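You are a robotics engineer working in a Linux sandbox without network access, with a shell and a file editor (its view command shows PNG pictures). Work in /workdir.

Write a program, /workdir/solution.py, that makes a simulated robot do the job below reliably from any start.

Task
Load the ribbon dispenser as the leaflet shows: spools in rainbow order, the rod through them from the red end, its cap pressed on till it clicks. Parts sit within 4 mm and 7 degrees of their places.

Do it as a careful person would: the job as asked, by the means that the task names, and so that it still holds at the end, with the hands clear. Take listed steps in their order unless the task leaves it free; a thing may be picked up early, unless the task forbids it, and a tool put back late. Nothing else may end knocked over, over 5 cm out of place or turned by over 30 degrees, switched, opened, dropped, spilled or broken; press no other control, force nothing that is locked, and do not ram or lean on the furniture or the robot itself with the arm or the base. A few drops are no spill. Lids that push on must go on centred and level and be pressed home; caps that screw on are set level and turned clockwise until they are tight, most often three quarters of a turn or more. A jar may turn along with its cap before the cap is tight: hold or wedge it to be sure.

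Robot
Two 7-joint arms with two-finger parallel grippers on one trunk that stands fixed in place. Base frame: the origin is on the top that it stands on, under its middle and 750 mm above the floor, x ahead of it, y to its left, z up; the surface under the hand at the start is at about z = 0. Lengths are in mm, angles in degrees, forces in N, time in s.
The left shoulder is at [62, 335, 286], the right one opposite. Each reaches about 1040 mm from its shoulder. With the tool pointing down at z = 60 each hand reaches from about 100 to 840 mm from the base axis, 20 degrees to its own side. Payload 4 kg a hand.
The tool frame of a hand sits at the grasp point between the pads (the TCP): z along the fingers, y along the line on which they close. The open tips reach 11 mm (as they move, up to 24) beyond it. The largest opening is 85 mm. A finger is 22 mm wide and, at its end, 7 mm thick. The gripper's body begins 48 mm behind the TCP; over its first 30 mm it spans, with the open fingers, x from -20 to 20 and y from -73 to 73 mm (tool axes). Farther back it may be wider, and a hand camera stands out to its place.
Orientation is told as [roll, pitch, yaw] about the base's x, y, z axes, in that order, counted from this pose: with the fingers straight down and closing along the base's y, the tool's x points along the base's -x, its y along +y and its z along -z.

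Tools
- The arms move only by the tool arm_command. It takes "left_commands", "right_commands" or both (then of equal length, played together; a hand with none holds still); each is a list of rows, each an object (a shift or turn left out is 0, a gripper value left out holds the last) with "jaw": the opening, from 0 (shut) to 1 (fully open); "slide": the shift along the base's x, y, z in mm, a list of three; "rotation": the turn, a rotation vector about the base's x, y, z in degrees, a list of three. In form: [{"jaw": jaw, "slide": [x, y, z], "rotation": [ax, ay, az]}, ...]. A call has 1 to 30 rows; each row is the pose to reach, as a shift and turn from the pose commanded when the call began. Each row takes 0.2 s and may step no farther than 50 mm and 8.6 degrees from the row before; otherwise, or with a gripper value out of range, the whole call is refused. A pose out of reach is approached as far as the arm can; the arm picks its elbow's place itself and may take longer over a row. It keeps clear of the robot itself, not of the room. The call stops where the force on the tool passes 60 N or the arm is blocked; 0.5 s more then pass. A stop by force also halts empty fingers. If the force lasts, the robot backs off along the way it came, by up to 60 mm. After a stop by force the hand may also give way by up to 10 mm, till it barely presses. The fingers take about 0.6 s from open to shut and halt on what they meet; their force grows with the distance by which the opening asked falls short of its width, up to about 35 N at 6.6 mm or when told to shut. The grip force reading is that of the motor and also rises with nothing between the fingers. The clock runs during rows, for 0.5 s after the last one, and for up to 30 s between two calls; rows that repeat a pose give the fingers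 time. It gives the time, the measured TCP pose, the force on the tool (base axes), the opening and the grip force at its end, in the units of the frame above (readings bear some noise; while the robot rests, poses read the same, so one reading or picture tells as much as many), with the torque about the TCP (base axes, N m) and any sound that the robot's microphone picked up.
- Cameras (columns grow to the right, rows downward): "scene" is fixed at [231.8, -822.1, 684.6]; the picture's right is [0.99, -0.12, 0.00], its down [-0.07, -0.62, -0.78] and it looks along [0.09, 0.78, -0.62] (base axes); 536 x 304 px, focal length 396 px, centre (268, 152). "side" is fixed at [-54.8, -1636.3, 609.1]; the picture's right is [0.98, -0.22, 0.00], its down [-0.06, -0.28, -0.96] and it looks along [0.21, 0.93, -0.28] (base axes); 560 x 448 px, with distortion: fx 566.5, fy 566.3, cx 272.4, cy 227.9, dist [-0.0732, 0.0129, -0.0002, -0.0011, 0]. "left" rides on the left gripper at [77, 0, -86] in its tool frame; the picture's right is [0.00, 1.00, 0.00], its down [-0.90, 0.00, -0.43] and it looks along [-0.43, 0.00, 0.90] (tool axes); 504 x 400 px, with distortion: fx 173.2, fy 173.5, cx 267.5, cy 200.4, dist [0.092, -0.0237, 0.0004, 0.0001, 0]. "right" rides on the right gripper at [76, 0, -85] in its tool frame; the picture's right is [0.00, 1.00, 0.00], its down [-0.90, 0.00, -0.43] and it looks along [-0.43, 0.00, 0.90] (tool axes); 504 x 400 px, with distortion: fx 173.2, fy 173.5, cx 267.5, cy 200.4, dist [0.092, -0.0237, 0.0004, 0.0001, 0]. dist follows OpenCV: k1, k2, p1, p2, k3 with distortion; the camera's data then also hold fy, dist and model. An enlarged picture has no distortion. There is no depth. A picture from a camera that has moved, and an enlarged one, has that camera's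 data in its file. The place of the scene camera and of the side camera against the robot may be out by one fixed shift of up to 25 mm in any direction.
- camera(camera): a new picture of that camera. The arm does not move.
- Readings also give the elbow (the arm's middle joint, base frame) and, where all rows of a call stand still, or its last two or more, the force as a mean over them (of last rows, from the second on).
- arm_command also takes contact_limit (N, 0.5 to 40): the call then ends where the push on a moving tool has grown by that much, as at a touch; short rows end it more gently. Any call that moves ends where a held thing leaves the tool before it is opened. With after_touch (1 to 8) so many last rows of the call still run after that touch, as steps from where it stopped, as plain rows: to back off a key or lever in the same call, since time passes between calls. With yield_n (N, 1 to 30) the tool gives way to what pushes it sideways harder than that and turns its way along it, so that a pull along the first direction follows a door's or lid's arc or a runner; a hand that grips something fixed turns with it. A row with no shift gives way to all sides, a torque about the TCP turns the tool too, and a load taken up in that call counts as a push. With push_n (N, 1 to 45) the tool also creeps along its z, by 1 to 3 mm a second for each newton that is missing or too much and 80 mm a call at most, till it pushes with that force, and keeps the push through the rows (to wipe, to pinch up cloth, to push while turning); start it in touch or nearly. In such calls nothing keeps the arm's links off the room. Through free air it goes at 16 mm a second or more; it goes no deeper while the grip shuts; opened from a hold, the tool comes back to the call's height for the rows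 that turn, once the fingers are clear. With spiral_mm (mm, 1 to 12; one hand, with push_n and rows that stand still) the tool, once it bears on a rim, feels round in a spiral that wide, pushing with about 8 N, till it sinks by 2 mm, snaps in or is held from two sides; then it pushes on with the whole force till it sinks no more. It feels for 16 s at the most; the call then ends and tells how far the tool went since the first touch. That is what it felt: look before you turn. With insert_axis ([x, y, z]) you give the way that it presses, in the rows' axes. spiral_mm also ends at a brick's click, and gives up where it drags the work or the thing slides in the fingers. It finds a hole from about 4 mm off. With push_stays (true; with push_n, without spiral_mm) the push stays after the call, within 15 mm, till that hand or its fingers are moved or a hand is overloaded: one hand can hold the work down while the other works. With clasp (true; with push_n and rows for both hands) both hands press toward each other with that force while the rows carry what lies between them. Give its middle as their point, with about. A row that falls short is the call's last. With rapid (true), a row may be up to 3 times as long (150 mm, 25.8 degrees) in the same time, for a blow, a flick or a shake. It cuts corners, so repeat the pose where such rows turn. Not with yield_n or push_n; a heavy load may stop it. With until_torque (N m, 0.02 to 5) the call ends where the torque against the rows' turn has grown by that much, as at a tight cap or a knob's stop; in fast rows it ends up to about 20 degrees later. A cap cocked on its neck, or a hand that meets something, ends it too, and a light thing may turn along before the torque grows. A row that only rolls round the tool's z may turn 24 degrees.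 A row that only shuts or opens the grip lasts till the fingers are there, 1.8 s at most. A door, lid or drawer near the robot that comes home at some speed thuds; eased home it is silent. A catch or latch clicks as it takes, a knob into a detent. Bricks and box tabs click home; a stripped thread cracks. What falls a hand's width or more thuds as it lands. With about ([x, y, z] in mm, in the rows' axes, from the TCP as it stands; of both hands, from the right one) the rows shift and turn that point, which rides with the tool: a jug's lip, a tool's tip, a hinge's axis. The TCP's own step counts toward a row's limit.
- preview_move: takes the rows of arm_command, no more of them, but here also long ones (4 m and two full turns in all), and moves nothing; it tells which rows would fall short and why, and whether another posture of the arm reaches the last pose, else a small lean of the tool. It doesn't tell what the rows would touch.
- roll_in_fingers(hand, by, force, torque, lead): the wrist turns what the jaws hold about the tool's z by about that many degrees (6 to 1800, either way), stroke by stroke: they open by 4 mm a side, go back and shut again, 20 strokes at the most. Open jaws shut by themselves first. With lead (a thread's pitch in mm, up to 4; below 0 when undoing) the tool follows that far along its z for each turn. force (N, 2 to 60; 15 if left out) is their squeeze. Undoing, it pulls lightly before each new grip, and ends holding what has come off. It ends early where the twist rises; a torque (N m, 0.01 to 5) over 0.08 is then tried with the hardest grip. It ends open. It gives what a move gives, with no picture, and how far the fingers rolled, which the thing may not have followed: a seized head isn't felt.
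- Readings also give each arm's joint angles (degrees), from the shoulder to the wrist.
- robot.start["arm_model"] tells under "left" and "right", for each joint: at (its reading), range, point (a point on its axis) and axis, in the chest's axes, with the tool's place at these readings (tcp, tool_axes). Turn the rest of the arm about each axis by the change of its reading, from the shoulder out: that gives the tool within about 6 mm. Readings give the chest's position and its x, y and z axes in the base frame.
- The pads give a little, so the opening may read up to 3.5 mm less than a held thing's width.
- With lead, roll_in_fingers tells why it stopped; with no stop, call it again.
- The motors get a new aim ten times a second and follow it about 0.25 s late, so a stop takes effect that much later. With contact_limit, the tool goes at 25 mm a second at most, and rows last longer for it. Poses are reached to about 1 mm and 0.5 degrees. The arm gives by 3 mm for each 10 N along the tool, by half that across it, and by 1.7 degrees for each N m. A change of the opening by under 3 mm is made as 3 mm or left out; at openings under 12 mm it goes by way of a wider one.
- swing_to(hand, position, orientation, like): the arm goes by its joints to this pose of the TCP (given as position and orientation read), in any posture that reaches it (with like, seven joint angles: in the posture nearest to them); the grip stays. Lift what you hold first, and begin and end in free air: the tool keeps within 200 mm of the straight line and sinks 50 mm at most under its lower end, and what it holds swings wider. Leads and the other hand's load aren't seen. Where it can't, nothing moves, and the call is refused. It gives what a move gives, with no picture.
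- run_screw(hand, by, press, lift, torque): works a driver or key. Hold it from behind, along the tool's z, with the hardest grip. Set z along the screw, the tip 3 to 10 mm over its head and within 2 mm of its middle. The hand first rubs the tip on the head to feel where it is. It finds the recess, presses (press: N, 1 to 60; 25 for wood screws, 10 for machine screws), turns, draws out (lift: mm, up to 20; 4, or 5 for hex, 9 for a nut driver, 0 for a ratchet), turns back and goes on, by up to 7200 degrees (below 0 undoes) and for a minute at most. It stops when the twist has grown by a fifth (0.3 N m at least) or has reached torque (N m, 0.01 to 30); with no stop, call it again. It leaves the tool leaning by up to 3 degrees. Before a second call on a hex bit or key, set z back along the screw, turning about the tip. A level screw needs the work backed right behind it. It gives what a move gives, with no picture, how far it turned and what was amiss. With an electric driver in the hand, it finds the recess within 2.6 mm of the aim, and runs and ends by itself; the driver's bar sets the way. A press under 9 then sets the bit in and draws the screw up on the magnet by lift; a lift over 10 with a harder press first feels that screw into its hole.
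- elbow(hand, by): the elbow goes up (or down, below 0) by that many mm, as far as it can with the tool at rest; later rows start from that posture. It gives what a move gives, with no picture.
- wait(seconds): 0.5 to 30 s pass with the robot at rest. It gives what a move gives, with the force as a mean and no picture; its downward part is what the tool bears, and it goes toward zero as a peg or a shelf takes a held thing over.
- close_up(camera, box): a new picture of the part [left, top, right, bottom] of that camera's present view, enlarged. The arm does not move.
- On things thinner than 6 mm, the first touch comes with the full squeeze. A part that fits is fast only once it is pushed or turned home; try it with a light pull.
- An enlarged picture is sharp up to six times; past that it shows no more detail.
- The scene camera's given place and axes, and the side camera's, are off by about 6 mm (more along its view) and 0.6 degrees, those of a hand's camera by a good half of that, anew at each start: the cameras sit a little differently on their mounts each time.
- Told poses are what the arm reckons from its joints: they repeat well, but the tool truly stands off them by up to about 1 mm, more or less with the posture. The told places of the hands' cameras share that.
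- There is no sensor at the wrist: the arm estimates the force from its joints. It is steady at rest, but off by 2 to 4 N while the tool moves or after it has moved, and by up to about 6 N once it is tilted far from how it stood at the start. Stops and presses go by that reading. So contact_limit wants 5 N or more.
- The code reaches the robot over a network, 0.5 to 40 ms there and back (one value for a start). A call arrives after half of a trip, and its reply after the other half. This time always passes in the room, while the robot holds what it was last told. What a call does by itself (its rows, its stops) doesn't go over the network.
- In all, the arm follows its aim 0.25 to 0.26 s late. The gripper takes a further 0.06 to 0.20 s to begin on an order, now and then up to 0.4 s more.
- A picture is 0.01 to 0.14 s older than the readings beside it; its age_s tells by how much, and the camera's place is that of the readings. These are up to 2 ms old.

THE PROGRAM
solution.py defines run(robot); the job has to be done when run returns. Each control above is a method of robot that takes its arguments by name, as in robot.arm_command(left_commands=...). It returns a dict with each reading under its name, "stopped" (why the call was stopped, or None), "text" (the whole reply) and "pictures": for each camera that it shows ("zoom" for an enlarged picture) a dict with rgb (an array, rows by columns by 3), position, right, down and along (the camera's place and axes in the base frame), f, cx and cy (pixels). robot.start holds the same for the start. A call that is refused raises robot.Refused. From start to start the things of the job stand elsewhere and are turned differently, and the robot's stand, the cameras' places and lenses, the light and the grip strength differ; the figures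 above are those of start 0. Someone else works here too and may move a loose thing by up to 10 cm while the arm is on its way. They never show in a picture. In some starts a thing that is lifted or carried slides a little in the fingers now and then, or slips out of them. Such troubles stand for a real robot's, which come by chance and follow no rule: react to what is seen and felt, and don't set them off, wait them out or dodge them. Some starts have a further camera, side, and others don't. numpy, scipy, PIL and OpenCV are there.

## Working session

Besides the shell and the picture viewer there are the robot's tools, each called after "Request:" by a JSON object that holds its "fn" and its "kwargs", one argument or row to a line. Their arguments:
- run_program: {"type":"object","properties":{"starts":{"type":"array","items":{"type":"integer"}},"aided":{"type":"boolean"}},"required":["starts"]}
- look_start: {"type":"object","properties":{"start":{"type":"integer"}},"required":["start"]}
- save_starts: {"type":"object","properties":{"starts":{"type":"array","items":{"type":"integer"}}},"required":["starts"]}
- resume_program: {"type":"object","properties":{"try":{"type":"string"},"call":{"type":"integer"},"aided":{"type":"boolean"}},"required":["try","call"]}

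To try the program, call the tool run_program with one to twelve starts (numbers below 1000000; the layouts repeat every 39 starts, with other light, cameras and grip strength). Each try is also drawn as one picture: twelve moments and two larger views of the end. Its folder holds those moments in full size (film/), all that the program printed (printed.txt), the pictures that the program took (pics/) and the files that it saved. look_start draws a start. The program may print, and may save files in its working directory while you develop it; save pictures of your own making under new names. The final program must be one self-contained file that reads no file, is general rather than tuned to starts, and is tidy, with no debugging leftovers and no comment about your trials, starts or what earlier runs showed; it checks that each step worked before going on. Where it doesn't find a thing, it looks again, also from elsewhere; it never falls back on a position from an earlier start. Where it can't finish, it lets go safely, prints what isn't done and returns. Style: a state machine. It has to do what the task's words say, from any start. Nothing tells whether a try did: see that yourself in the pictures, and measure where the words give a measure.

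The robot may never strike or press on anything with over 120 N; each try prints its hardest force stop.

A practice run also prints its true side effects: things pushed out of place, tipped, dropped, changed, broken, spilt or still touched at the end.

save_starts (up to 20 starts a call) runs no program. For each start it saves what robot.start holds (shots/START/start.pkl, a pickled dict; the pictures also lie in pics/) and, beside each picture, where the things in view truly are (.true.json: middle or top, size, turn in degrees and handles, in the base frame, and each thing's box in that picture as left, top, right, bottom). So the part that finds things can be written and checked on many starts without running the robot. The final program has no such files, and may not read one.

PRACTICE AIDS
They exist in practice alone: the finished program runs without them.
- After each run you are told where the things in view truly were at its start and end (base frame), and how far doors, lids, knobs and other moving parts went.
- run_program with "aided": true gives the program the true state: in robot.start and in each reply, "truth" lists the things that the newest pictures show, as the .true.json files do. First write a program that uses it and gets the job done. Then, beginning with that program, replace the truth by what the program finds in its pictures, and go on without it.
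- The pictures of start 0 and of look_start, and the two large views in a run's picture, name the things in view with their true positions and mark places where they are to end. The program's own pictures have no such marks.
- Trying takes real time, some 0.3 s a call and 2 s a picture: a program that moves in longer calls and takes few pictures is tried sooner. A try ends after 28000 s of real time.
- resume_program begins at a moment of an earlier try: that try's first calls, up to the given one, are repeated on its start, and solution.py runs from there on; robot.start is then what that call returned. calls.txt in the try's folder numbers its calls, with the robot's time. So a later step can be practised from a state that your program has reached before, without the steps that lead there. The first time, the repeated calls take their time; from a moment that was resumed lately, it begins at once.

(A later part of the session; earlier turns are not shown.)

```bash
cd /workdir && cat src/e_planner.py
```

```text
# ------------------------------------------------------------------ the room

class Room:
    """The things found so far, and the ground that was seen to be bare table.

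    Where no bare table was seen, something unknown stands: a low thing if the patch
    is small, else one of any height.
    """
    CELL, CORNER, CELLS, LOW = 10.0, np.array([-400.0, -1000.0]), (170, 190), 170.0

    def __init__(self):
        self.things = {}
        self.lost = set()  # things that are no longer where they were last seen
        self.fitted = {}   # the poses, in the dispenser's frame, of the parts that sit in it
        self.stood = [np.zeros(3)]  # places where things have stood, so surely on the table
        self.spots = grid(self.CORNER, self.CELLS, self.CELL)
        self.bare = np.zeros(self.CELLS, bool)
        self.margins = np.zeros((*self.CELLS, 2), np.float32)

    def others(self, *names):
        return [thing for name, thing in self.things.items()
                if name not in names and name not in self.lost]

    def knows(self, name):
        return name in self.things and name not in self.lost

    def put(self, name, pose):
        """Notes where a thing is; what sits in the dispenser moves along with it."""
        if name not in self.things:
            self.stood.append(pose[:3, 3])
        self.things[name] = Thing(name, pose)
        self.lost.discard(name)
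        self.fitted.pop(name, None)
        if name == "dispenser":
            self.things.update({part: Thing(part, pose @ seat) for part, seat in self.fitted.items()})

    def fit(self, name, seat):
        self.put(name, self.things["dispenser"].pose @ seat)
        self.fitted[name] = seat

    def lose(self, name):
        self.lost.add(name)
        self.fitted.pop(name, None)

    def imagined(self):
        """A copy in which things can be moved for planning."""
        room = copy(self)
        room.things, room.lost, room.fitted = dict(self.things), set(self.lost), dict(self.fitted)
        return room

    def remove(self, name):
        self.things.pop(name, None)
        self.fitted.pop(name, None)

    def on_table(self, spots):
        return inside_hull(np.array(self.stood), spots, 0)

    def clear(self, cells):
        """Notes cells as free of anything unknown."""
        self.bare |= cells
        free = ndimage.binary_opening(self.bare, np.ones((3, 3)))
        for thing in self.things.values():
            free |= thing.distances(self.spots + 8 * Z) < (10 if thing.name == "leaflet" else 25)
        patches = ndimage.label(~ndimage.binary_closing(free, np.ones((3, 3))))[0]
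        areas = np.bincount(patches.ravel())[patches]
        for level, largest in enumerate((12, 250)):
            free = (patches == 0) | (areas <= largest)
            self.margins[..., level] = self.CELL * (ndimage.distance_transform_edt(free)
                                                    - ndimage.distance_transform_edt(~free))

    def margin(self, points):
        """How far points lie from low unknown things, and from tall ones."""
        cells = (points[..., :2] - self.CORNER) / self.CELL
        return np.moveaxis(lookup(self.margins, cells[..., ::-1]), -1, 0)

    def unknown_gaps(self, centres, radii):
        low, tall = self.margin(centres)
        return np.minimum(np.maximum(low, centres[..., 2] - self.LOW), tall) - radii - 5

    def gaps(self, sets, things, robot_balls):
        """For each set of balls, its gaps to the table, the unknown, the robot and each thing."""
        centres, radii = sets[..., :3], sets[..., 3]
        gaps = [(centres[..., 2] - radii).min(axis=1), self.unknown_gaps(centres, radii).min(axis=1),
                ball_gaps(sets, robot_balls) - 12]
        for thing in things:
            corners = placed(thing.pose, thing.shape.corners)
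            near = centres[..., 2] - radii < corners[:, 2].max() + 50
            spread = radii[near][:, None] + 50
            near[near] = np.all((centres[near] > corners.min(axis=0) - spread)
                                & (centres[near] < corners.max(axis=0) + spread), axis=1)
            each = np.full(radii.shape, 50.0)
            each[near] = thing.distances(centres[near]) - radii[near]
            gaps.append(each.min(axis=1))
        return np.column_stack(gaps)


# ------------------------------------------------------------------ planning

# A route is a few tool poses that are joined by straight moves, with the load that
# it is meant for. An option holds an arm's postures for the first and the last pose.
Route = namedtuple("Route", "poses cost load")
Option = namedtuple("Option", "cost arm route posture last")


def route_by(pose, *shifts, cost=0.0, load=None):
    """The route through a pose shifted in each of these ways, or to the pose alone."""
    return Route([shifted(pose, shift) for shift in shifts or (0,)], cost, load)


def travel(start, end):
    """The cost of going from one posture to another."""
    return np.abs(end - start).max(axis=-1) / 70


def best_first(options):
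    return sorted(options, key=lambda option: option.cost + travel(option.arm.posture, option.posture))


def dearer(options, extra):
    return [option._replace(cost=option.cost + extra) for option in options]


def stops_along(routes, spacing):
    """The same number of poses along each route, about that far apart."""
    keys = np.array([route.poses for route in routes]).swapaxes(0, 1)
    stops = [keys[0]]
    for a, b in zip(keys, keys[1:]):
        shift = b[:, :3, 3] - a[:, :3, 3]
        twist = Rotation.from_matrix(b[:, :3, :3] @ a[:, :3, :3].swapaxes(1, 2)).as_rotvec(degrees=True)
        count = int(np.linalg.norm(np.hstack([shift, 3 * twist]), axis=1).max() / spacing) + 1
        stops += [make_pose(a[:, :3, 3] + shift * share, turn(twist * share) @ a[:, :3, :3])
                  for share in (np.arange(count) + 1) / count]
    return np.stack(stops, axis=1)


class Planner:
    """Chooses postures for routes, and leads the arms there without touching anything."""
    BERTH = 22.0

    def __init__(self, room, arms):
        self.room, self.arms, self.rng = room, arms, np.random.default_rng(0)

    @staticmethod
    def robot_around(arm, other_balls=None):
        """The balls of the robot that an arm has to keep clear of."""
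        parts = MAST, arm.other.chain.column, arm.other.claim, other_balls
        return np.vstack([part for part in parts if part is not None])

    def options(self, arm, routes, filling, things, other_balls=None):
        """The routes that a hand of this filling can go, each in its best postures, best first."""
        if not routes:
            return []
        around = self.robot_around(arm, other_balls)
        hands = placed_balls(stops_along(routes, 14), filling)
        gaps = self.room.gaps(hands.reshape(len(routes), -1, 4), things,
                              np.vstack([around, arm.chain.column]))
        costs = ([route.cost for route in routes] + 3 * np.exp(-gaps[:, 1:3] / 30).sum(axis=1)
                 + 4 * np.exp(-gaps[:, 3:].clip(-9) / 6).sum(axis=1))
        free = np.flatnonzero(gaps.min(axis=1) > 0.3)
        if not len(free):
            return []
        stops = stops_along([routes[i] for i in free], 60)
        index, swivel, postures = arm.chain.solve(stops[:, 0])
        strain, first = np.zeros(len(index)), None
        for k in range(stops.shape[1]):
            if not len(index):
                return []
            postures, fine = arm.chain.follow(postures, stops[index, k])
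            first = postures if first is None else first
            leeway = arm.chain.leeway(postures)
            links = arm.chain.link_balls(arm.chain.forward(postures)[1])
            gaps = self.room.gaps(links, things, around).clip(-9)
            straight = np.abs(postures[:, 1::2])
            strain = np.maximum(strain, 4 * np.exp(-leeway.clip(0) / 10).sum(axis=1)
                                + 3 * np.exp(-straight / 12).sum(axis=1)
                                + 3 * np.exp(-gaps[:, :3] / 30).sum(axis=1))
            fine &= (leeway.min(axis=1) > 7) & (gaps.min(axis=1) > 5) & (straight[:, 1] > 15)
            index, swivel, postures, first, strain = (
                part[fine] for part in (index, swivel, postures, first, strain))
        total = costs[free[index]] + strain + (swivel / 45) ** 2
        return [Option(total[i], arm, routes[free[index[i]]], first[i], postures[i])
                for i in np.argsort(total + travel(arm.posture, first))[:40]]

    def gaps(self, arm, postures, around):
        """The gaps of a whole arm in each posture, the last one to the arm itself."""
        body = arm.body(postures)
        upper, hand = body[:, :5], body[:, 14:]
        own = np.linalg.norm(upper[:, :, None, :3] - hand[:, None, :, :3], axis=3) - hand[:, None, :, 3]
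        own = np.minimum(own.min(axis=(1, 2)) - 52, ball_gaps(body[:, 7:], arm.chain.column))
        return np.column_stack([self.room.gaps(body, self.room.others(), around), own])

    @staticmethod
    def between(start, end):
        return np.linspace(start, end, int(np.abs(end - start).max() / 2.5) + 3)

    def waypoints(self, arm, ends):
        """Postures that a path may lead through: above either end, and strewn about between."""
        poses = arm.chain.forward(ends)[0]
        points, raised = [], ends
        for rise in range(50, 251, 50):
            raised, fine = arm.chain.follow(raised, shifted(poses, rise * Z))
            points.append(raised[fine])
        anchors = np.vstack([ends, *points])
        picks = anchors[self.rng.integers(len(anchors), size=(2, 240))]
        share = self.rng.uniform(size=(240, 7))
        noise = self.rng.normal(size=(240, 7)) * self.rng.uniform(3, 40, (240, 1))
        points = np.vstack([*points, picks[0] * share + picks[1] * (1 - share) + noise])
        return points[(arm.chain.leeway(points).min(axis=1) > 9) & (points[:, 3] > 20)]

    def path(self, arm, goal, around):
        """Postures that lead to the goal by straight lines of the joints, or None."""
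        ends = np.array([arm.posture, goal])
        end_gaps, end_places = self.gaps(arm, ends, around), arm.chain.forward(ends)[0][:, :3, 3]

        def passable(postures):
            """Near either end the arm may be as close to things as it is there."""
            away = cdist(arm.chain.forward(postures)[0][:, :3, 3], end_places)
            needed = (end_gaps - 4 + 0.12 * away[..., None]).min(axis=1).clip(None, self.BERTH)
            return np.all(self.gaps(arm, postures, around) >= needed, axis=1)

        if end_gaps[1, 2] < 0:
            return None
        if passable(self.between(*ends)).all():
            return ends
        points = self.waypoints(arm, ends)
        points = np.vstack([ends, points[passable(points)]])
        heights = arm.chain.forward(points)[0][:, 2, 3].clip(250) - 250
        lengths = (cdist(points, points, "chebyshev") + 0.3 * cdist(points, points) + 25
                   + 0.1 * (heights + heights[:, None]))
        checked = set()
        for _ in range(250):
            before = dijkstra(lengths, indices=1, return_predecessors=True)[1]
            if before[0] < 0:
                break
            chain = [0]
            while chain[-1] != 1:
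                chain.append(before[chain[-1]])
            for a, b in zip(chain, chain[1:]):
                if (a, b) not in checked and not passable(self.between(points[a], points[b])).all():
                    lengths[a, b] = lengths[b, a] = np.inf
                    break
                checked.add((a, b))
            else:
                return points[chain]
        return None

    def swing(self, arm, start, end):
        """Swings along one line of a path, in parts where the tool would stray or the arm refuses."""
        places = arm.chain.forward(self.between(start, end))[0][:, :3, 3]
        stray = np.linalg.norm(places - np.linspace(places[0], places[-1], len(places)), axis=1)
        short = np.abs(end - start).max() < 20
        if short or (stray.max() < 130 and places[:, 2].min() > places[[0, -1], 2].min() - 25):
            try:
                reply = arm.swing(end)
            except arm.robot.Refused:
                reply = arm.glide(arm.chain.forward(end[None])[0][0]) if short else None
            if reply:
                if reply["stopped"]:
                    raise Setback(f"the {arm.name} arm was stopped: {reply['stopped']}")
                return
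        self.swing(arm, start, (start + end) / 2)
        self.swing(arm, (start + end) / 2, end)

    def lead(self, arm, goal):
        """Leads an arm to a posture around the other arm; tells whether there was a way."""
        path = self.path(arm, goal, self.robot_around(arm, arm.other.body()[0]))
        for start, end in zip(path, path[1:]) if path is not None else ():
            if np.abs(end - start).max() > 0.5:
                self.swing(arm, start, end)
        return path is not None

    def make_way(self, arm, swept):
        """Takes an arm out of the space that the other one is about to sweep."""
        if arm.claim is not None or ball_gaps(arm.body(), swept)[0] > 50:
            return
        foot, routes = arm.chain.shoulder * (1, 1, 0), []
        for out, (reach, height, lean), roll in product(
                circle(1, 0, 18), ((300, 200, 0), (300, 330, 0), (220, 280, -0.4), (420, 330, 0)),
                (-90, 0, 90)):
            pose = aimed(foot + out * reach + height * Z, out * lean - Z, turn(roll * Z) @ out)
            routes.append(route_by(pose, cost=angle(out, X + 0.6 * unit(foot)) / 20))
        rests = self.options(arm, routes, arm.filling(), self.room.others(), swept)
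        for rest in rests[::4]:
            if self.lead(arm, rest.posture):
                return

    def reach(self, options):
        """Leads an arm to the start of the best option that it can get to, and returns that."""
        for option in options[:8]:
            arm = option.arm
            path = self.path(arm, option.posture, self.robot_around(arm))
            if path is None:
                continue
            path = [*path, option.last]
            postures = np.vstack([self.between(a, b)[::-3] for a, b in zip(path, path[1:])])
            swept = arm.body(postures).reshape(-1, 4)
            self.make_way(arm.other, swept[swept[:, 3] > 14])
            if self.lead(arm, option.posture):
                return option
        raise Setback("no arm has a free way there")
```

```bash
cd /workdir && cat src/f_eyes.py
```

```text
# ------------------------------------------------------------------- looking

# A spool's top seen along a ray of a hand camera; a mark names one spool at one place.
Sighting = namedtuple("Sighting", "camera told ray mark error")


ROLLS = turn(np.outer(range(0, 360, 45), Z))


def sight_lines(tilts, count=8):
    """Lines of sight from all round, tilted so far from straight down."""
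    return [np.sin(tilt) * out - np.cos(tilt) * Z for tilt in np.radians(tilts)
            for out in circle(1, 0, count if tilt else 1)]


def on_table(thing):
    """Whether a spool or the cap stands on the table on one of its faces."""
    return abs(thing.axis[2]) > 0.99 and thing.position[2] < 16


class Eyes:
    """Takes pictures with the hand cameras and keeps the room up to date from them."""

    def __init__(self, robot, room, arms, planner):
        self.robot, self.room, self.arms, self.planner = robot, room, arms, planner
        self.first, self.album, self.sightings, self.moves = {}, [], [], Counter()
        self.searched = np.zeros(room.CELLS, bool)
        self.label_votes = 0.0
        self.confirmed = set()  # the things that the newest picture has shown
        feet = np.vstack([MAST[:7], *(arm.chain.column for arm in arms),
                          *(arm.body()[0, :10] for arm in arms)])
        room.clear(inside_hull(feet, room.spots, 50))
        for name in ("scene", "left", "right"):
            lens = next((arm.lens for arm in arms if arm.name == name), Lens())
            self.first[name] = Picture(robot.start["pictures"][name], lens, self.robot_balls())
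            self.first[name].balance()
            self.map_ground(self.first[name])

    def robot_balls(self):
        parts = [np.vstack([arm.chain.column, arm.body(filling=hand_filling(arm.gap))[0]])
                 for arm in self.arms]
        return np.vstack([MAST, *parts])

    def covers(self, *names):
        """The things that may hide the named ones, held things included."""
        held = [arm.carried for arm in self.arms if arm.load and arm.load.name not in names]
        return self.room.others("rod rest", *names) + held

    def close_up(self, arm, points, border=15.0):
        """An enlarged picture of the points, with a border of so many mm round them."""
        view = copy(self.first[arm.name])
        view.told = arm.pose @ arm.mount
        pixels = view.project(points)
        ahead = pixels[:, 0] > -1e4
        if not ahead.any():
            raise Setback(f"the {arm.name} camera looks the wrong way")
        pixels = pixels[ahead].clip(0, view.size)
        middle = (pixels.min(axis=0) + pixels.max(axis=0)) / 2
        half = np.ptp(pixels, axis=0) / 2 + border * view.scale(points[ahead].mean(axis=0))
        half = np.maximum(half, max(36, 0.6 * half.max()))
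        box = np.concatenate([(middle - half).clip(0), np.minimum(middle + half, view.size)])
        data = self.robot.close_up(camera=arm.name, box=box.round().tolist())["pictures"]["zoom"]
        return Picture(data, arm.lens, self.robot_balls())

    def views(self, arms, points, lines, distances, covers=()):
        """Options from which a camera has the points in clear view along one of the lines."""
        options = []
        for arm in arms:
            sight = np.linalg.inv(arm.mount)
            robot = np.vstack([MAST, arm.chain.column, arm.other.chain.column])
            if arm.other.claim is not None:
                robot = np.vstack([robot, arm.other.body(filling=hand_filling(arm.other.gap))[0]])
            routes = []
            for line, (rank, away) in product(lines, enumerate(distances)):
                eye = points.mean(axis=0) - away * line
                rays = balls(np.linspace(points, eye, 30)[2:].reshape(-1, 3), 0)
                if ball_gaps(rays[None], robot) > 0 and not any(
                        cover.hides(eye, points).any() for cover in covers):
                    cameras = aimed(eye, line, Z) @ make_pose(np.zeros((8, 3)), ROLLS)
                    routes += [route_by(camera @ sight, cost=0.5 * rank + self.staleness(camera))
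                               for camera in cameras @ make_pose(rotation=turn(-12 * X))]
            options += self.planner.options(arm, routes, arm.filling(), self.room.others())
        return best_first(options)

    def staleness(self, camera):
        """How much a view repeats the last ones."""
        changes = [np.linalg.norm(difference(picture.told, camera), axis=1) for picture in self.album]
        return sum(3 * np.exp(-shift / 400 - twist / 40) for shift, twist in changes)

    def look_from(self, options):
        """Goes to the best of the views and looks; returns the arm and its picture."""
        arm = self.planner.reach(options).arm
        return arm, self.look(arm)

    def look(self, arm):
        data = self.robot.camera(camera=arm.name)["pictures"][arm.name]
        picture = Picture(data, arm.lens, self.robot_balls())
        self.notice(picture)
        return picture

    def notice(self, picture):
        """Checks the known things against a picture and seeks the others in it."""
        self.album, self.confirmed = [*self.album[-5:], picture], set()
        held = [arm.load.name for arm in self.arms if arm.load]
        for name, follow, seek in (("dispenser", self.follow_dispenser, self.seek_dispenser),
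                                   ("rod", self.follow_rod, self.seek_rod),
                                   *((name, self.follow_part, self.seek_part)
                                     for name in (*RAINBOW, "cap"))):
            if self.room.knows(name):
                follow(name, picture)
            if not self.room.knows(name) and name not in held:
                seek(name, picture)
        if "rod rest" in self.room.things and "leaflet" not in self.room.things:
            self.seek_leaflet()
        self.map_ground(picture)
        self.calibrate()

    def confirm(self, name, pose):
        self.room.put(name, pose)
        self.confirmed.add(name)

    def explore(self, near):
        """Looks at ground near a point that has not been searched; tells whether any was left."""
        spots = self.room.spots
        reach = np.min([np.linalg.norm(spots - arm.chain.shoulder, axis=2) for arm in self.arms], 0)
        for _ in range(8):
            left = ~self.searched & (reach < 930) & (self.room.margin(spots)[1] > -15)
            left &= spots[..., 0] > -60
            worth = left * (ndimage.gaussian_filter(left * 1.0, 5)
                            * np.exp(-np.linalg.norm(spots - near, axis=2) / 150))
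            if not left.any():
                break
            spot = spots[np.unravel_index(worth.argmax(), worth.shape)]
            self.searched |= np.linalg.norm(spots - spot, axis=2) < 70
            views = self.views(self.arms, spot[None] + 30 * Z, sight_lines((0, 20, 40)), (300, 240, 380),
                               [thing for thing in self.room.others() if thing.name == "leaflet"])
            if views:
                self.look_from(views)
                return True
        return False

    def lose(self, name):
        """Starts a new search; the earlier pictures are out of date."""
        self.room.lose(name)
        self.searched[:] = False
        self.album = self.album[-1:]

    def map_ground(self, picture):
        spots = self.room.spots
        seen = picture.shows(spots.reshape(-1, 3), self.covers()).reshape(self.room.CELLS)
        self.room.clear(seen & is_wood(picture.sample(picture.tones, spots)))
        if any(picture.lens is arm.lens for arm in self.arms):
            offset = picture.eye - spots
            self.searched |= seen & (offset[..., 2] / (offset ** 2).sum(axis=2) > 1 / 650)

    def on_free_ground(self, point):
        return self.room.margin(point)[1] > -15 and not any(
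            thing.distances(point[None])[0] < 0 for thing in self.room.others()
            if thing.name == "leaflet")

    @staticmethod
    def in_good_view(picture, thing, covers):
        return (len(traced(picture, thing, freedoms([X]), covers)[0]) > 80
                and np.linalg.norm(picture.eye - thing.position) < 480)

    # The spools and the cap

    def follow_part(self, name, picture):
        thing, covers = self.room.things[name], self.covers(name)
        share = colour_share(picture, thing, covers)
        if share is None or picture.scale(thing.position) < 0.3 or name in self.room.fitted:
            return
        fit = fit_outline([picture], name, thing.pose, freedoms([8 * X, 8 * Y]), covers)
        if fit.quality > 0.45 and stands_out(picture, Thing(name, fit.pose), covers):
            self.confirm(name, fit.pose)
            self.note_sighting(picture, name, fit)
        elif share < 0.45 and picture.shows(placed(thing.pose, thing.shape.corners)).all():
            self.lose(name)

    def seek_part(self, name, picture):
        covers, best = self.covers(name), None
        if name in self.room.lost and self.room.knows("dispenser") and self.at_home(picture, name):
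            self.room.fit(name, HOMES[name])
            return
        for pixel in blobs(picture, name):
            point = picture.on_level(pixel, 20)[0]
            if self.on_free_ground(point) and picture.scale(point) > 0.25:
                fit = self.identify(name, picture, pixel, covers, thorough=name in self.room.lost)
                if fit and (best is None or fit.quality > best.quality):
                    best = fit
        if best:
            self.moves[name] += 1
            self.confirm(name, best.pose)
            self.note_sighting(picture, name, best)

    def identify(self, name, picture, pixel, covers, thorough):
        """The best fit of a spool or the cap at a pixel, if there is a good one."""
        heights = [height for height in (42, 58, 75) if thorough and any(
            thing.distances(picture.on_level(pixel, height))[0] < 30 for thing in covers
            if thing.name in ("dispenser", "rod"))]
        poses, fits = resting_poses(picture, name, pixel, heights)[:None if thorough else 1], []
        if heights and name in RAINBOW and "dispenser" in self.room.things:
            slots = self.room.things["dispenser"].pose @ np.array([HOMES[spool] for spool in RAINBOW])
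            slot = slots[np.linalg.norm(picture.project(slots[:, :3, 3]) - pixel, axis=1).argmin()]
            poses.insert(0, (slot, freedoms([3 * slot[:3, 2]])))
        for pose, twists in poses:
            fit = fit_outline([picture], name, pose, twists, covers)
            if fit.count > 30 and stands_out(picture, Thing(name, fit.pose), covers):
                fits.append(fit._replace(quality=fit.quality - 0.01 * len(twists)))
                if fit.quality > 0.85:
                    break
        best = max(fits, key=lambda fit: fit.quality, default=None)
        return best if best and best.quality > 0.45 else None

    def note_sighting(self, picture, name, fit):
        top = fit.pose[:3, 3] + SPOOL_HALF * Z
        offset = picture.eye - top
        away = np.linalg.norm(offset)
        if (name in RAINBOW and on_table(Thing(name, fit.pose)) and fit.quality > 0.6
                and offset[2] > 0.55 * away):
            camera = [arm.lens for arm in self.arms].index(picture.lens)
            self.sightings.append(Sighting(camera, picture.told, unit(local(picture.pose(), top)),
                                           f"{name} {self.moves[name]}",
                                           0.4 + 0.002 * away ** 2 / offset[2]))

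    def calibrate(self):
        """Finds how the hand cameras sit, such that all sightings of each spool agree."""
        if len(self.sightings) < 6:
            return
        cameras, told, rays, marks, errors = map(np.array, zip(*self.sightings))
        marks = np.unique(marks, return_inverse=True)[1]
        blend = (marks == marks[:, None]) / errors ** 2
        blend /= blend.sum(axis=1, keepdims=True)

        def misses(values):
            offsets = values.reshape(2, 6)[cameras]
            poses = told @ make_pose(offsets[:, :3], turn(offsets[:, 3:]))
            eyes, lines = poses[:, :3, 3], (poses[:, :3, :3] @ rays[..., None])[..., 0]
            tops = (eyes + lines * (2 * SPOOL_HALF - eyes[:, 2:]) / lines[:, 2:])[:, :2]
            return np.concatenate([((tops - blend @ tops) / errors[:, None]).ravel(),
                                   values / np.tile(np.repeat((2.5, 0.3), 3), 2)])

        start = np.concatenate([arm.lens.offset for arm in self.arms])
        offsets = least_squares(misses, start, loss="soft_l1", max_nfev=8).x.reshape(2, 6)
        for arm, offset in zip(self.arms, offsets):
            arm.lens.offset = offset

    def measure_load(self, arm, picture):
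        """Measures how a spool or the cap lies in the fingers of the picture's own hand."""
        x, y, z = arm.pose[:3, :3].T
        for slack in (1, 3.5):
            fit = fit_outline([picture], arm.load.name, arm.carried.pose,
                              freedoms([4 * slack * x, 1.5 * y, 4 * slack * z], [7 * slack * y]), None)
            if fit.quality > 0.5:
                arm.hold(fit.pose)
                return
        raise Setback(f"the {arm.load.name} part cannot be made out in the fingers")

    def at_home(self, picture, name):
        """Whether a picture shows a spool down in its slot, or the cap at the end of the rod."""
        home, covers = self.room.things["dispenser"].pose @ HOMES[name], self.covers(name)
        fit = fit_outline([picture], name, home,
                          freedoms([4 * home[:3, 2], 2 * home[:3, 1], 3 * Z], 4 * home[:3, :2].T), covers)
        return (fit.quality > 0.5 and (colour_share(picture, Thing(name, fit.pose), covers) or 0) > 0.6
                and distance(fit.pose, home) < 6 and angle(fit.pose[:3, 2], home[:3, 2]) < 11)

    # The dispenser

    def refer(self, picture):
        """Corrects a picture's camera pose such that it shows the dispenser where it is known."""
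        pose = self.room.things["dispenser"].pose
        fit = fit_outline([picture], "dispenser", pose,
                          freedoms(3 * np.eye(3), [0.3 * X, 0.3 * Y, 0.7 * Z]), self.covers("dispenser"))
        if fit.quality < 0.25:
            raise Setback("the dispenser cannot be made out")
        picture.correction = pose @ np.linalg.inv(fit.pose) @ picture.correction
        return picture

    def follow_dispenser(self, name, picture):
        thing, covers = self.room.things[name], self.covers(name)
        if not self.in_good_view(picture, thing, covers):
            return
        fit = fit_outline([picture], name, thing.pose, freedoms([8 * X, 8 * Y], [3 * Z]), covers)
        rivals = [fit_outline([picture], name, shifted(fit.pose, fit.pose[:3, 0] * x),
                              freedoms([X, Y], [Z]), covers, search=False).quality
                  for x in DIVIDERS if x]
        if fit.quality > max(0.3, max(rivals) - 0.03):
            self.confirm(name, fit.pose)
            self.read_label([picture])
        else:
            self.lose(name)

    def seek_dispenser(self, name, _picture):
        covers = self.covers(name, *self.room.fitted)
        fits = [fit_outline(self.album, name, pose, freedoms([14 * X, 14 * Y], [5 * Z]), covers)
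                for score, pose in best_places(name, pale_wood_view(self.album, 28, covers))
                if score > 0.1 and self.on_free_ground(pose[:3, 3])]
        best = max(fits, key=lambda fit: fit.quality, default=None)
        if best and best.quality > (0.3 if self.room.fitted else 0.42) and best.count > 150:
            before = self.room.things.get(name)
            back = before is not None and before.pose[:3, 0] @ best.pose[:3, 0] < 0
            self.room.put(name, best.pose @ make_pose(rotation=turn(180 * back * Z)))
            self.label_votes = 0.0
            self.read_label(self.album)

    def read_label(self, pictures):
        """Turns the dispenser's frame round if its label shows on the other side."""
        pose = self.room.things["dispenser"].pose
        self.label_votes += label_evidence(pictures, pose, self.covers("dispenser"))
        if self.label_votes < 0 and not self.room.fitted:
            self.room.put("dispenser", pose @ make_pose(rotation=turn(180 * Z)))
            self.label_votes *= -1

    # The rod, its rest and the leaflet

    def fit_rod(self, pictures, pose, slack=1.0):
        """Fits the rod where it lies; its quality is the worse of the shaft's and the knob's."""
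        covers, along, across = self.covers("rod"), pose[:3, 2], unit(np.cross(Z, pose[:3, 2]))
        fit = fit_outline(pictures, "rod", pose,
                          freedoms([12 * slack * along, 6 * slack * across], [2 * slack * Z]), covers)
        knob = fit_outline(pictures, "knob", fit.pose, freedoms([3 * along, 2 * across]), covers)
        return fit._replace(quality=min(fit.quality, knob.quality + 0.1))

    def measure_held_rod(self, arm, pictures):
        """Measures how the rod lies in one hand's fingers from the other hand's pictures."""
        along, across = arm.carried.axis, arm.pose[:3, 1]
        up = np.cross(along, across)
        for slack in (1, 4):
            twists = freedoms([4 * slack * along, 1.5 * across, 2 * slack * up],
                              [3 * slack * across, 1.2 * up])
            fit = fit_outline(pictures, "rod", arm.carried.pose, twists, self.covers("rod"))
            if fit.quality > 0.45:
                arm.hold(fit.pose)
                return
        raise Setback("the rod cannot be made out in the fingers")

    def follow_rod(self, name, picture):
        thing = self.room.things[name]
        if (name not in self.room.fitted and self.in_good_view(picture, thing, self.covers(name))
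                and picture.shows(thing.position[None], self.covers(name))[0]):
            fit = self.fit_rod([picture], thing.pose)
            if fit.quality > 0.25:
                self.confirm(name, fit.pose)
            else:
                self.lose(name)

    def seek_rod(self, name, _picture):
        covers, fits = self.covers(name), []
        for knob, tip in ((ROD_REST_HEIGHT,) * 2, (12, 4))[:1 + (name in self.room.lost)]:
            view = pale_wood_view(self.album, (knob + tip) / 2, covers)
            for score, pose in best_places(name, view):
                if score > 0.2 and self.on_free_ground(pose[:3, 3]):
                    axis = pose[:3, 0] * ROD_TIP + (tip - knob) * Z
                    fits.append(self.fit_rod(self.album, aimed(pose[:3, 3] + knob * Z, axis, Z), 1.8))
        best = max(fits, key=lambda fit: fit.quality, default=None)
        if best and best.quality > 0.42:
            self.room.put(name, best.pose)
            if abs(best.pose[2, 3] - ROD_REST_HEIGHT) < 1:
                middle = placed(best.pose, [REST_FROM_KNOB * Z])[0] * (1, 1, 0)
                self.room.put("rod rest", aimed(middle, Z, best.pose[:3, 2]))

    def seek_leaflet(self):
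        """Looks for the leaflet on either side of the rod's rest."""
        for side in (0, 180):
            pose = self.room.things["rod rest"].pose @ make_pose(rotation=turn(side * Z))
            pose = shifted(pose, 100 * pose[:3, 1])
            fit = fit_outline(self.album, "leaflet", pose, freedoms([40 * X, 40 * Y], [4 * Z]))
            face = placed(fit.pose, lattice(range(-180, 181, 20), (0,), (0,))
                          + 0.1 * np.array([0, LEAFLET_LEAN, LEAFLET_HEIGHT]))
            tones = np.vstack([picture.sample(picture.tones, face[picture.shows(face)])
                               for picture in self.album])
            if fit.quality > 0.55 and fit.count > 70 and is_wood(tones).mean() < 0.3:
                self.room.put("leaflet", fit.pose)
```

```bash
cd /workdir && cat src/g_tactics.py
```

```text
# --------------------------------------------------------- grasps and routes

STEPS = (*RAINBOW, "rod", "cap")
WIDTHS = {"dispenser": 80.0, "rod": 24.0, "cap": 24.0, **dict.fromkeys(RAINBOW, 50.0)}
OPEN_BY, LOOSEN_BY = 20.0, 12.0  # how much wider than a thing the jaws take it and leave it
HOVER, RELAY_COST = 65.0, 40.0
ROD_TRAVEL = ROD_TIP - KNOB_HALF + 20  # from just before the first hole to its home
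CAP_TRAVEL = 30.0

Grasp = namedtuple("Grasp", "load cost")


def round_grasp(name, tilt, side, past_axis, past_middle, cost, sense=1):
    """A grasp across a round thing, by fingers that are tilted so far from its axis.

    Their tips reach so far past its axis and past its middle. The side puts the camera
    towards the nearer end or away from it; the sense tells which end is the nearer.
    """
    sin, cos, tip = np.sin(np.radians(tilt)), np.cos(np.radians(tilt)), finger_reach(WIDTHS[name])
    axis, across = np.array([side * sin, 0, -cos]), np.array([side * cos, 0, sin])
    centre = ((tip * sin + FINGER_HALF * abs(cos) - past_axis) * across
              - (tip * cos + FINGER_HALF * sin - past_middle) * axis)
    return Grasp(Thing(name, aimed(centre, sense * axis, Y)), cost)


def dispenser_grasp(along, lean, sense):
    """A grasp across the dispenser's width, so far from its middle, with a leaning hand."""
    rotation = turn(lean * Y) @ turn(90 * (1 - sense) * Z) @ TOOL_DOWN
    tips = np.array([along, 0, 11 + FINGER_HALF * abs(rotation[2, 0])])
    tool = make_pose(tips - finger_reach(WIDTHS["dispenser"]) * rotation[:, 2], rotation)
    return Grasp(Thing("dispenser", np.linalg.inv(tool)), (along / 30) ** 2 + abs(lean) / 15)


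@lru_cache(maxsize=None)
def grasps(name):
    if name == "dispenser":
        return [dispenser_grasp(*way) for way in product((0, -35, 35), (0, -25, 25), (1, -1))]
    if name == "rod":
        return [round_grasp(name, tilt, side, 10, past_middle, cost + (side < 0), -1)
                for tilt, past_middle, cost in ((90, 9, 0), (60, 9, 0), (105, 3, 3))
                for side in (1, -1)]
    if name == "cap":
        return [round_grasp(name, tilt, side, past_axis, 7.5, cost, sense)
                for tilt, side, past_axis, cost, sense in
                ((45, 1, 17, 0, 1), (60, 1, 17, 1, 1), (30, 1, 17, 1, 1), (45, -1, 17, 4, 1),
                 (45, 1, 10, 3, 1), (75, 1, 10, 3, 1), (45, 1, 10, 3, -1), (45, -1, 10, 4, -1))]
    return [round_grasp(name, tilt, side, past_axis, 9.3, cost) for tilt, side, past_axis, cost in
            ((60, 1, 11.7, 0), (45, 1, 11.7, 1), (45, -1, 11.7, 2), (30, -1, 11.7, 4),
             (90, 1, 9, 0), (60, 1, 6.5, 5))]


def jaws(name, wider):
    """The balls of a hand that is shut on a thing, and of the same hand opened."""
    fingers = hand_filling(WIDTHS[name] + 3)
    return np.vstack([fingers[fingers[:, 3] < 15], hand_filling(min(WIDTHS[name] + wider, FULL_GAP))])


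def holds(load, pose, slant):
    """Tool poses, with costs, that put a round load at a pose with jaws so nearly level."""
    found = []
    for sense in (1, -1)[:1 + (load.name in RAINBOW)]:
        level = aimed(pose[:3, 3], sense * pose[:3, 2], np.cross(Z, pose[:3, 2]) + 0.005 * X)
        for roll in range(0, 360, 15):
            tool = level @ make_pose(rotation=turn(roll * Z)) @ np.linalg.inv(load.pose)
            askew = abs(angle(tool[:3, 1], Z) - 90)
            if askew < slant and tool[2, 2] < -0.2:
                found.append((tool, (askew / 22) ** 2))
    return found


def upward(tool):
    """The steepest way out from between the jaws."""
    return unit(Z - tool[:3, 1] * tool[2, 1])


def tool_for(tool, load, pose):
    """The tool's pose that takes its load to a pose, a round load with the least turn."""
    if load.name != "dispenser":
        now = tool @ load.pose
        back = load.name in RAINBOW and now[:3, 2] @ pose[:3, 2] < 0
        pose = aimed(pose[:3, 3], pose[:3, 2] * (-1 if back else 1), now[:3, 0])
    return pose @ np.linalg.inv(load.pose)


def release_rise(tool, name):
    """How far above its seat a spool is let go, so that the fingers stay over the walls."""
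    hand = placed_balls(tool, jaws(name, LOOSEN_BY))
    return max(5.0, WALL_HEIGHT + 4 - (hand[:, 2] - hand[:, 3]).min())


def resting(name, spot):
    """The poses in which a part may be laid on the table at a spot, the steadiest first."""
    if name == "rod":
        return [aimed(spot + 12 * Z, axis, Z) for axis in circle(1, -8 / ROD_TIP, 12)]
    half, ways = (CAP_HALF, 2) if name == "cap" else (SPOOL_HALF, 1)
    return ([aimed(spot + half * Z, up) for up in (Z, -Z)[:ways]]
            + [aimed(spot + radius_of(name) * Z, axis) for axis in circle(1, 0, 8)[:4 * ways]])


class Tactics:
    """Works out by which routes the arms can take each part and bring it home."""

    def __init__(self, room, arms):
        self.room, self.arms, self.planner = room, arms, Planner(room, arms)

    def home(self, name):
        return self.room.things["dispenser"].pose @ HOMES[name]

    def picks(self, arm, ways, pose):
        """Options for taking, or leaving, a part at a pose by one of these grasps."""
        name = ways[0].load.name
        routes = [route_by(tool, HOVER * upward(tool), 0, cost=cost + way.cost, load=way.load)
                  for way in ways for tool, cost in holds(way.load, pose, 35 if name == "rod" else 10)]
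        return self.planner.options(arm, routes, jaws(name, OPEN_BY), self.room.others(name))

    def seatings(self, arm, load):
        routes = []
        for tool, cost in holds(load, self.home(load.name), 10):
            rise = release_rise(tool, load.name)
            if rise < 13:
                routes.append(route_by(tool, HOVER * Z, rise * Z, cost=cost, load=load))
        return self.planner.options(arm, routes, jaws(load.name, LOOSEN_BY),
                                    self.room.others(load.name))

    def rod_fits(self, pose, *ignored):
        rod = placed_balls(pose, ROD.filling)[None]
        return self.room.gaps(rod, self.room.others("rod", *ignored), MAST)[:, 1:].min() > 2

    def threadings(self, arm, load):
        home = self.home("rod")
        back = -ROD_TRAVEL * home[:3, 2]
        routes = [route_by(tool, back + 45 * Z, back, 0, HOVER * upward(tool), cost=cost, load=load)
                  for tool, cost in holds(load, home, 50)
                  if self.rod_fits(shifted(home, back), "dispenser")]
        return self.planner.options(arm, routes, jaws("rod", OPEN_BY), self.room.others("rod"))

    def pressings(self, arm, load, other_balls=None):
        home = self.home("cap")
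        back = CAP_TRAVEL * home[:3, 2]
        routes = [route_by(tool, back + HOVER * Z, back, 0, cost=cost, load=load)
                  for tool, cost in holds(load, home, 50)]
        return self.planner.options(arm, routes, jaws("cap", OPEN_BY),
                                    self.room.others("cap", "rod"), other_balls)

    def bracings(self, arm, load):
        """The other arm's options for holding the knob that leave this one room to press."""
        if not self.pressings(arm, load):
            return []
        options = []
        for brace in self.picks(arm.other, grasps("rod"), self.home("rod"))[::4]:
            body = arm.other.body(brace.last[None], jaws("rod", OPEN_BY))[0]
            presses = self.pressings(arm, load, body)
            if presses:
                options += dearer([brace], presses[0].cost)
            if len(options) == 3:
                break
        return best_first(options)

    def fittings(self, arm, load):
        ways = {"rod": self.threadings, "cap": self.bracings}
        return ways.get(load.name, self.seatings)(arm, load)

    def fetchings(self, name):
        """Options for taking a part; those that cannot bring it home in one go cost more."""
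        options = []
        for arm, grasp in product(self.arms, grasps(name)):
            picks = self.picks(arm, [grasp], self.room.things[name].pose)
            if picks:
                fittings = self.fittings(arm, grasp.load)
                for pick in picks:
                    options += dearer([pick], min(
                        (fit.cost + (fit.arm is arm) * travel(pick.posture, fit.posture)
                         for fit in fittings), default=RELAY_COST))
        return best_first(options)

    def free_spots(self):
        """Places with room round them, the nearest to the middle of the arms' reach first."""
        spots = lattice(range(120, 640, 65), range(-390, 391, 65), (0,))
        gaps = self.room.gaps(np.pad(spots + 20 * Z, ((0, 0), (0, 1)))[:, None], self.room.others(), MAST)
        spots = spots[(gaps[:, 1:].min(axis=1) >= 50) & self.room.on_table(spots)]
        return spots[np.argsort(np.linalg.norm(spots - 330 * X, axis=1))]

    def set_downs(self, arm, for_good=False):
        """Options for laying a load down, if need be where it can be taken anew and fitted."""
        name, fallback = arm.load.name, []
        takers = [] if for_good else [
            (taker, [grasp for grasp in grasps(name) if self.fittings(taker, grasp.load)])
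            for taker in self.arms]
        spots = self.free_spots()[:16]
        for poses in zip(*(resting(name, spot) for spot in spots)):
            for pose in poses:
                if name != "rod" or self.rod_fits(pose):
                    options = self.picks(arm, [Grasp(arm.load, 0)], shifted(pose, Z))
                    if options and (for_good or any(
                            ways and self.picks(taker, ways, pose) for taker, ways in takers)):
                        return options
                    fallback = fallback or options
        return fallback

    def workable(self, site, steps):
        """Whether these steps can be done with the dispenser at a site."""
        future = Tactics(self.room.imagined(), self.arms)
        future.room.put("dispenser", site)
        for name in steps:
            if not any(future.fittings(arm, grasp.load)
                       for grasp, arm in product(grasps(name), self.arms)):
                return False
            future.room.fit(name, HOMES[name])
        return True

    def sites(self):
        """Free places for the dispenser: near, and with both ends in easy reach, first."""
        now = self.room.things["dispenser"].pose
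        spots, yaws = lattice(range(150, 601, 25), range(-300, 301, 25), (0,)), np.arange(-90, 91, 15)
        sites = np.concatenate([make_pose(spots, turn(yaw * Z) @ now[:3, :3]) for yaw in yaws])
        space = np.vstack([DISPENSER.filling, balls(lattice((-160, 160, 190), (0,), (60,)), 35),
                           balls(lattice(range(-420, -160, 30), (0,), (50,)), 10)])
        gaps = self.room.gaps(placed_balls(sites, space),
                              self.room.others("dispenser", *self.room.fitted),
                              np.vstack([MAST, *(arm.chain.column for arm in self.arms)]))
        ends = placed(sites, [-400 * X, -135 * X, 150 * X])
        strain = [(((np.linalg.norm(ends[..., :2] - np.array(
            [arm.chain.shoulder, arm.chain.shoulder, arm.other.chain.shoulder])[:, :2], axis=2)
            - 480) / 200) ** 4).sum(axis=1) for arm in self.arms]
        costs = (np.min(strain, axis=0) + np.linalg.norm(sites[:, :3, 3] - now[:3, 3], axis=1) / 80
                 + np.abs(yaws).repeat(len(spots)) / 40 + np.exp(-gaps[:, 1:] / 25).sum(axis=1))
        free = (gaps[:, 1:].min(axis=1) > 8) & self.room.on_table(sites[:, :3, 3])
        return sites[free][np.argsort(costs[free])]

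    def carryings(self, site):
        """Options for taking the dispenser by its width and carrying it level to a site."""
        now, options = self.room.things["dispenser"].pose, []
        things = self.room.others("dispenser", *self.room.fitted)
        for lift in (15 * Z, 50 * Z):
            way = [now, shifted(now, lift), shifted(site, lift), site]
            stops = stops_along([Route(way, 0, None)], 14)[0]
            gaps = self.room.gaps(placed_balls(stops, DISPENSER.filling), things,
                                  np.vstack([MAST, *(arm.chain.column for arm in self.arms)]))
            if np.all(gaps >= np.minimum(np.minimum(gaps[0], gaps[-1]) - 3, 8)):
                way = np.array([shifted(now, HOVER * Z), *way, shifted(site, HOVER * Z)])
                routes = [Route(way @ np.linalg.inv(grasp.load.pose), grasp.cost, grasp.load)
                          for grasp in grasps("dispenser")]
                for arm in self.arms:
                    options += self.planner.options(arm, routes, hand_filling(FULL_GAP), things)
                break
        return best_first(options)

    def relocations(self, steps):
        """Options for carrying the dispenser to where the steps can be done."""
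        tried = []
        for site in self.sites():
            if all(distance(site, other) + 3 * angle(site[:3, 0], other[:3, 0]) > 60 for other in tried):
                options = self.carryings(site)
                if options and self.workable(site, steps):
                    return options
                tried.append(site)
                if len(tried) == 40:
                    break
        return []
```

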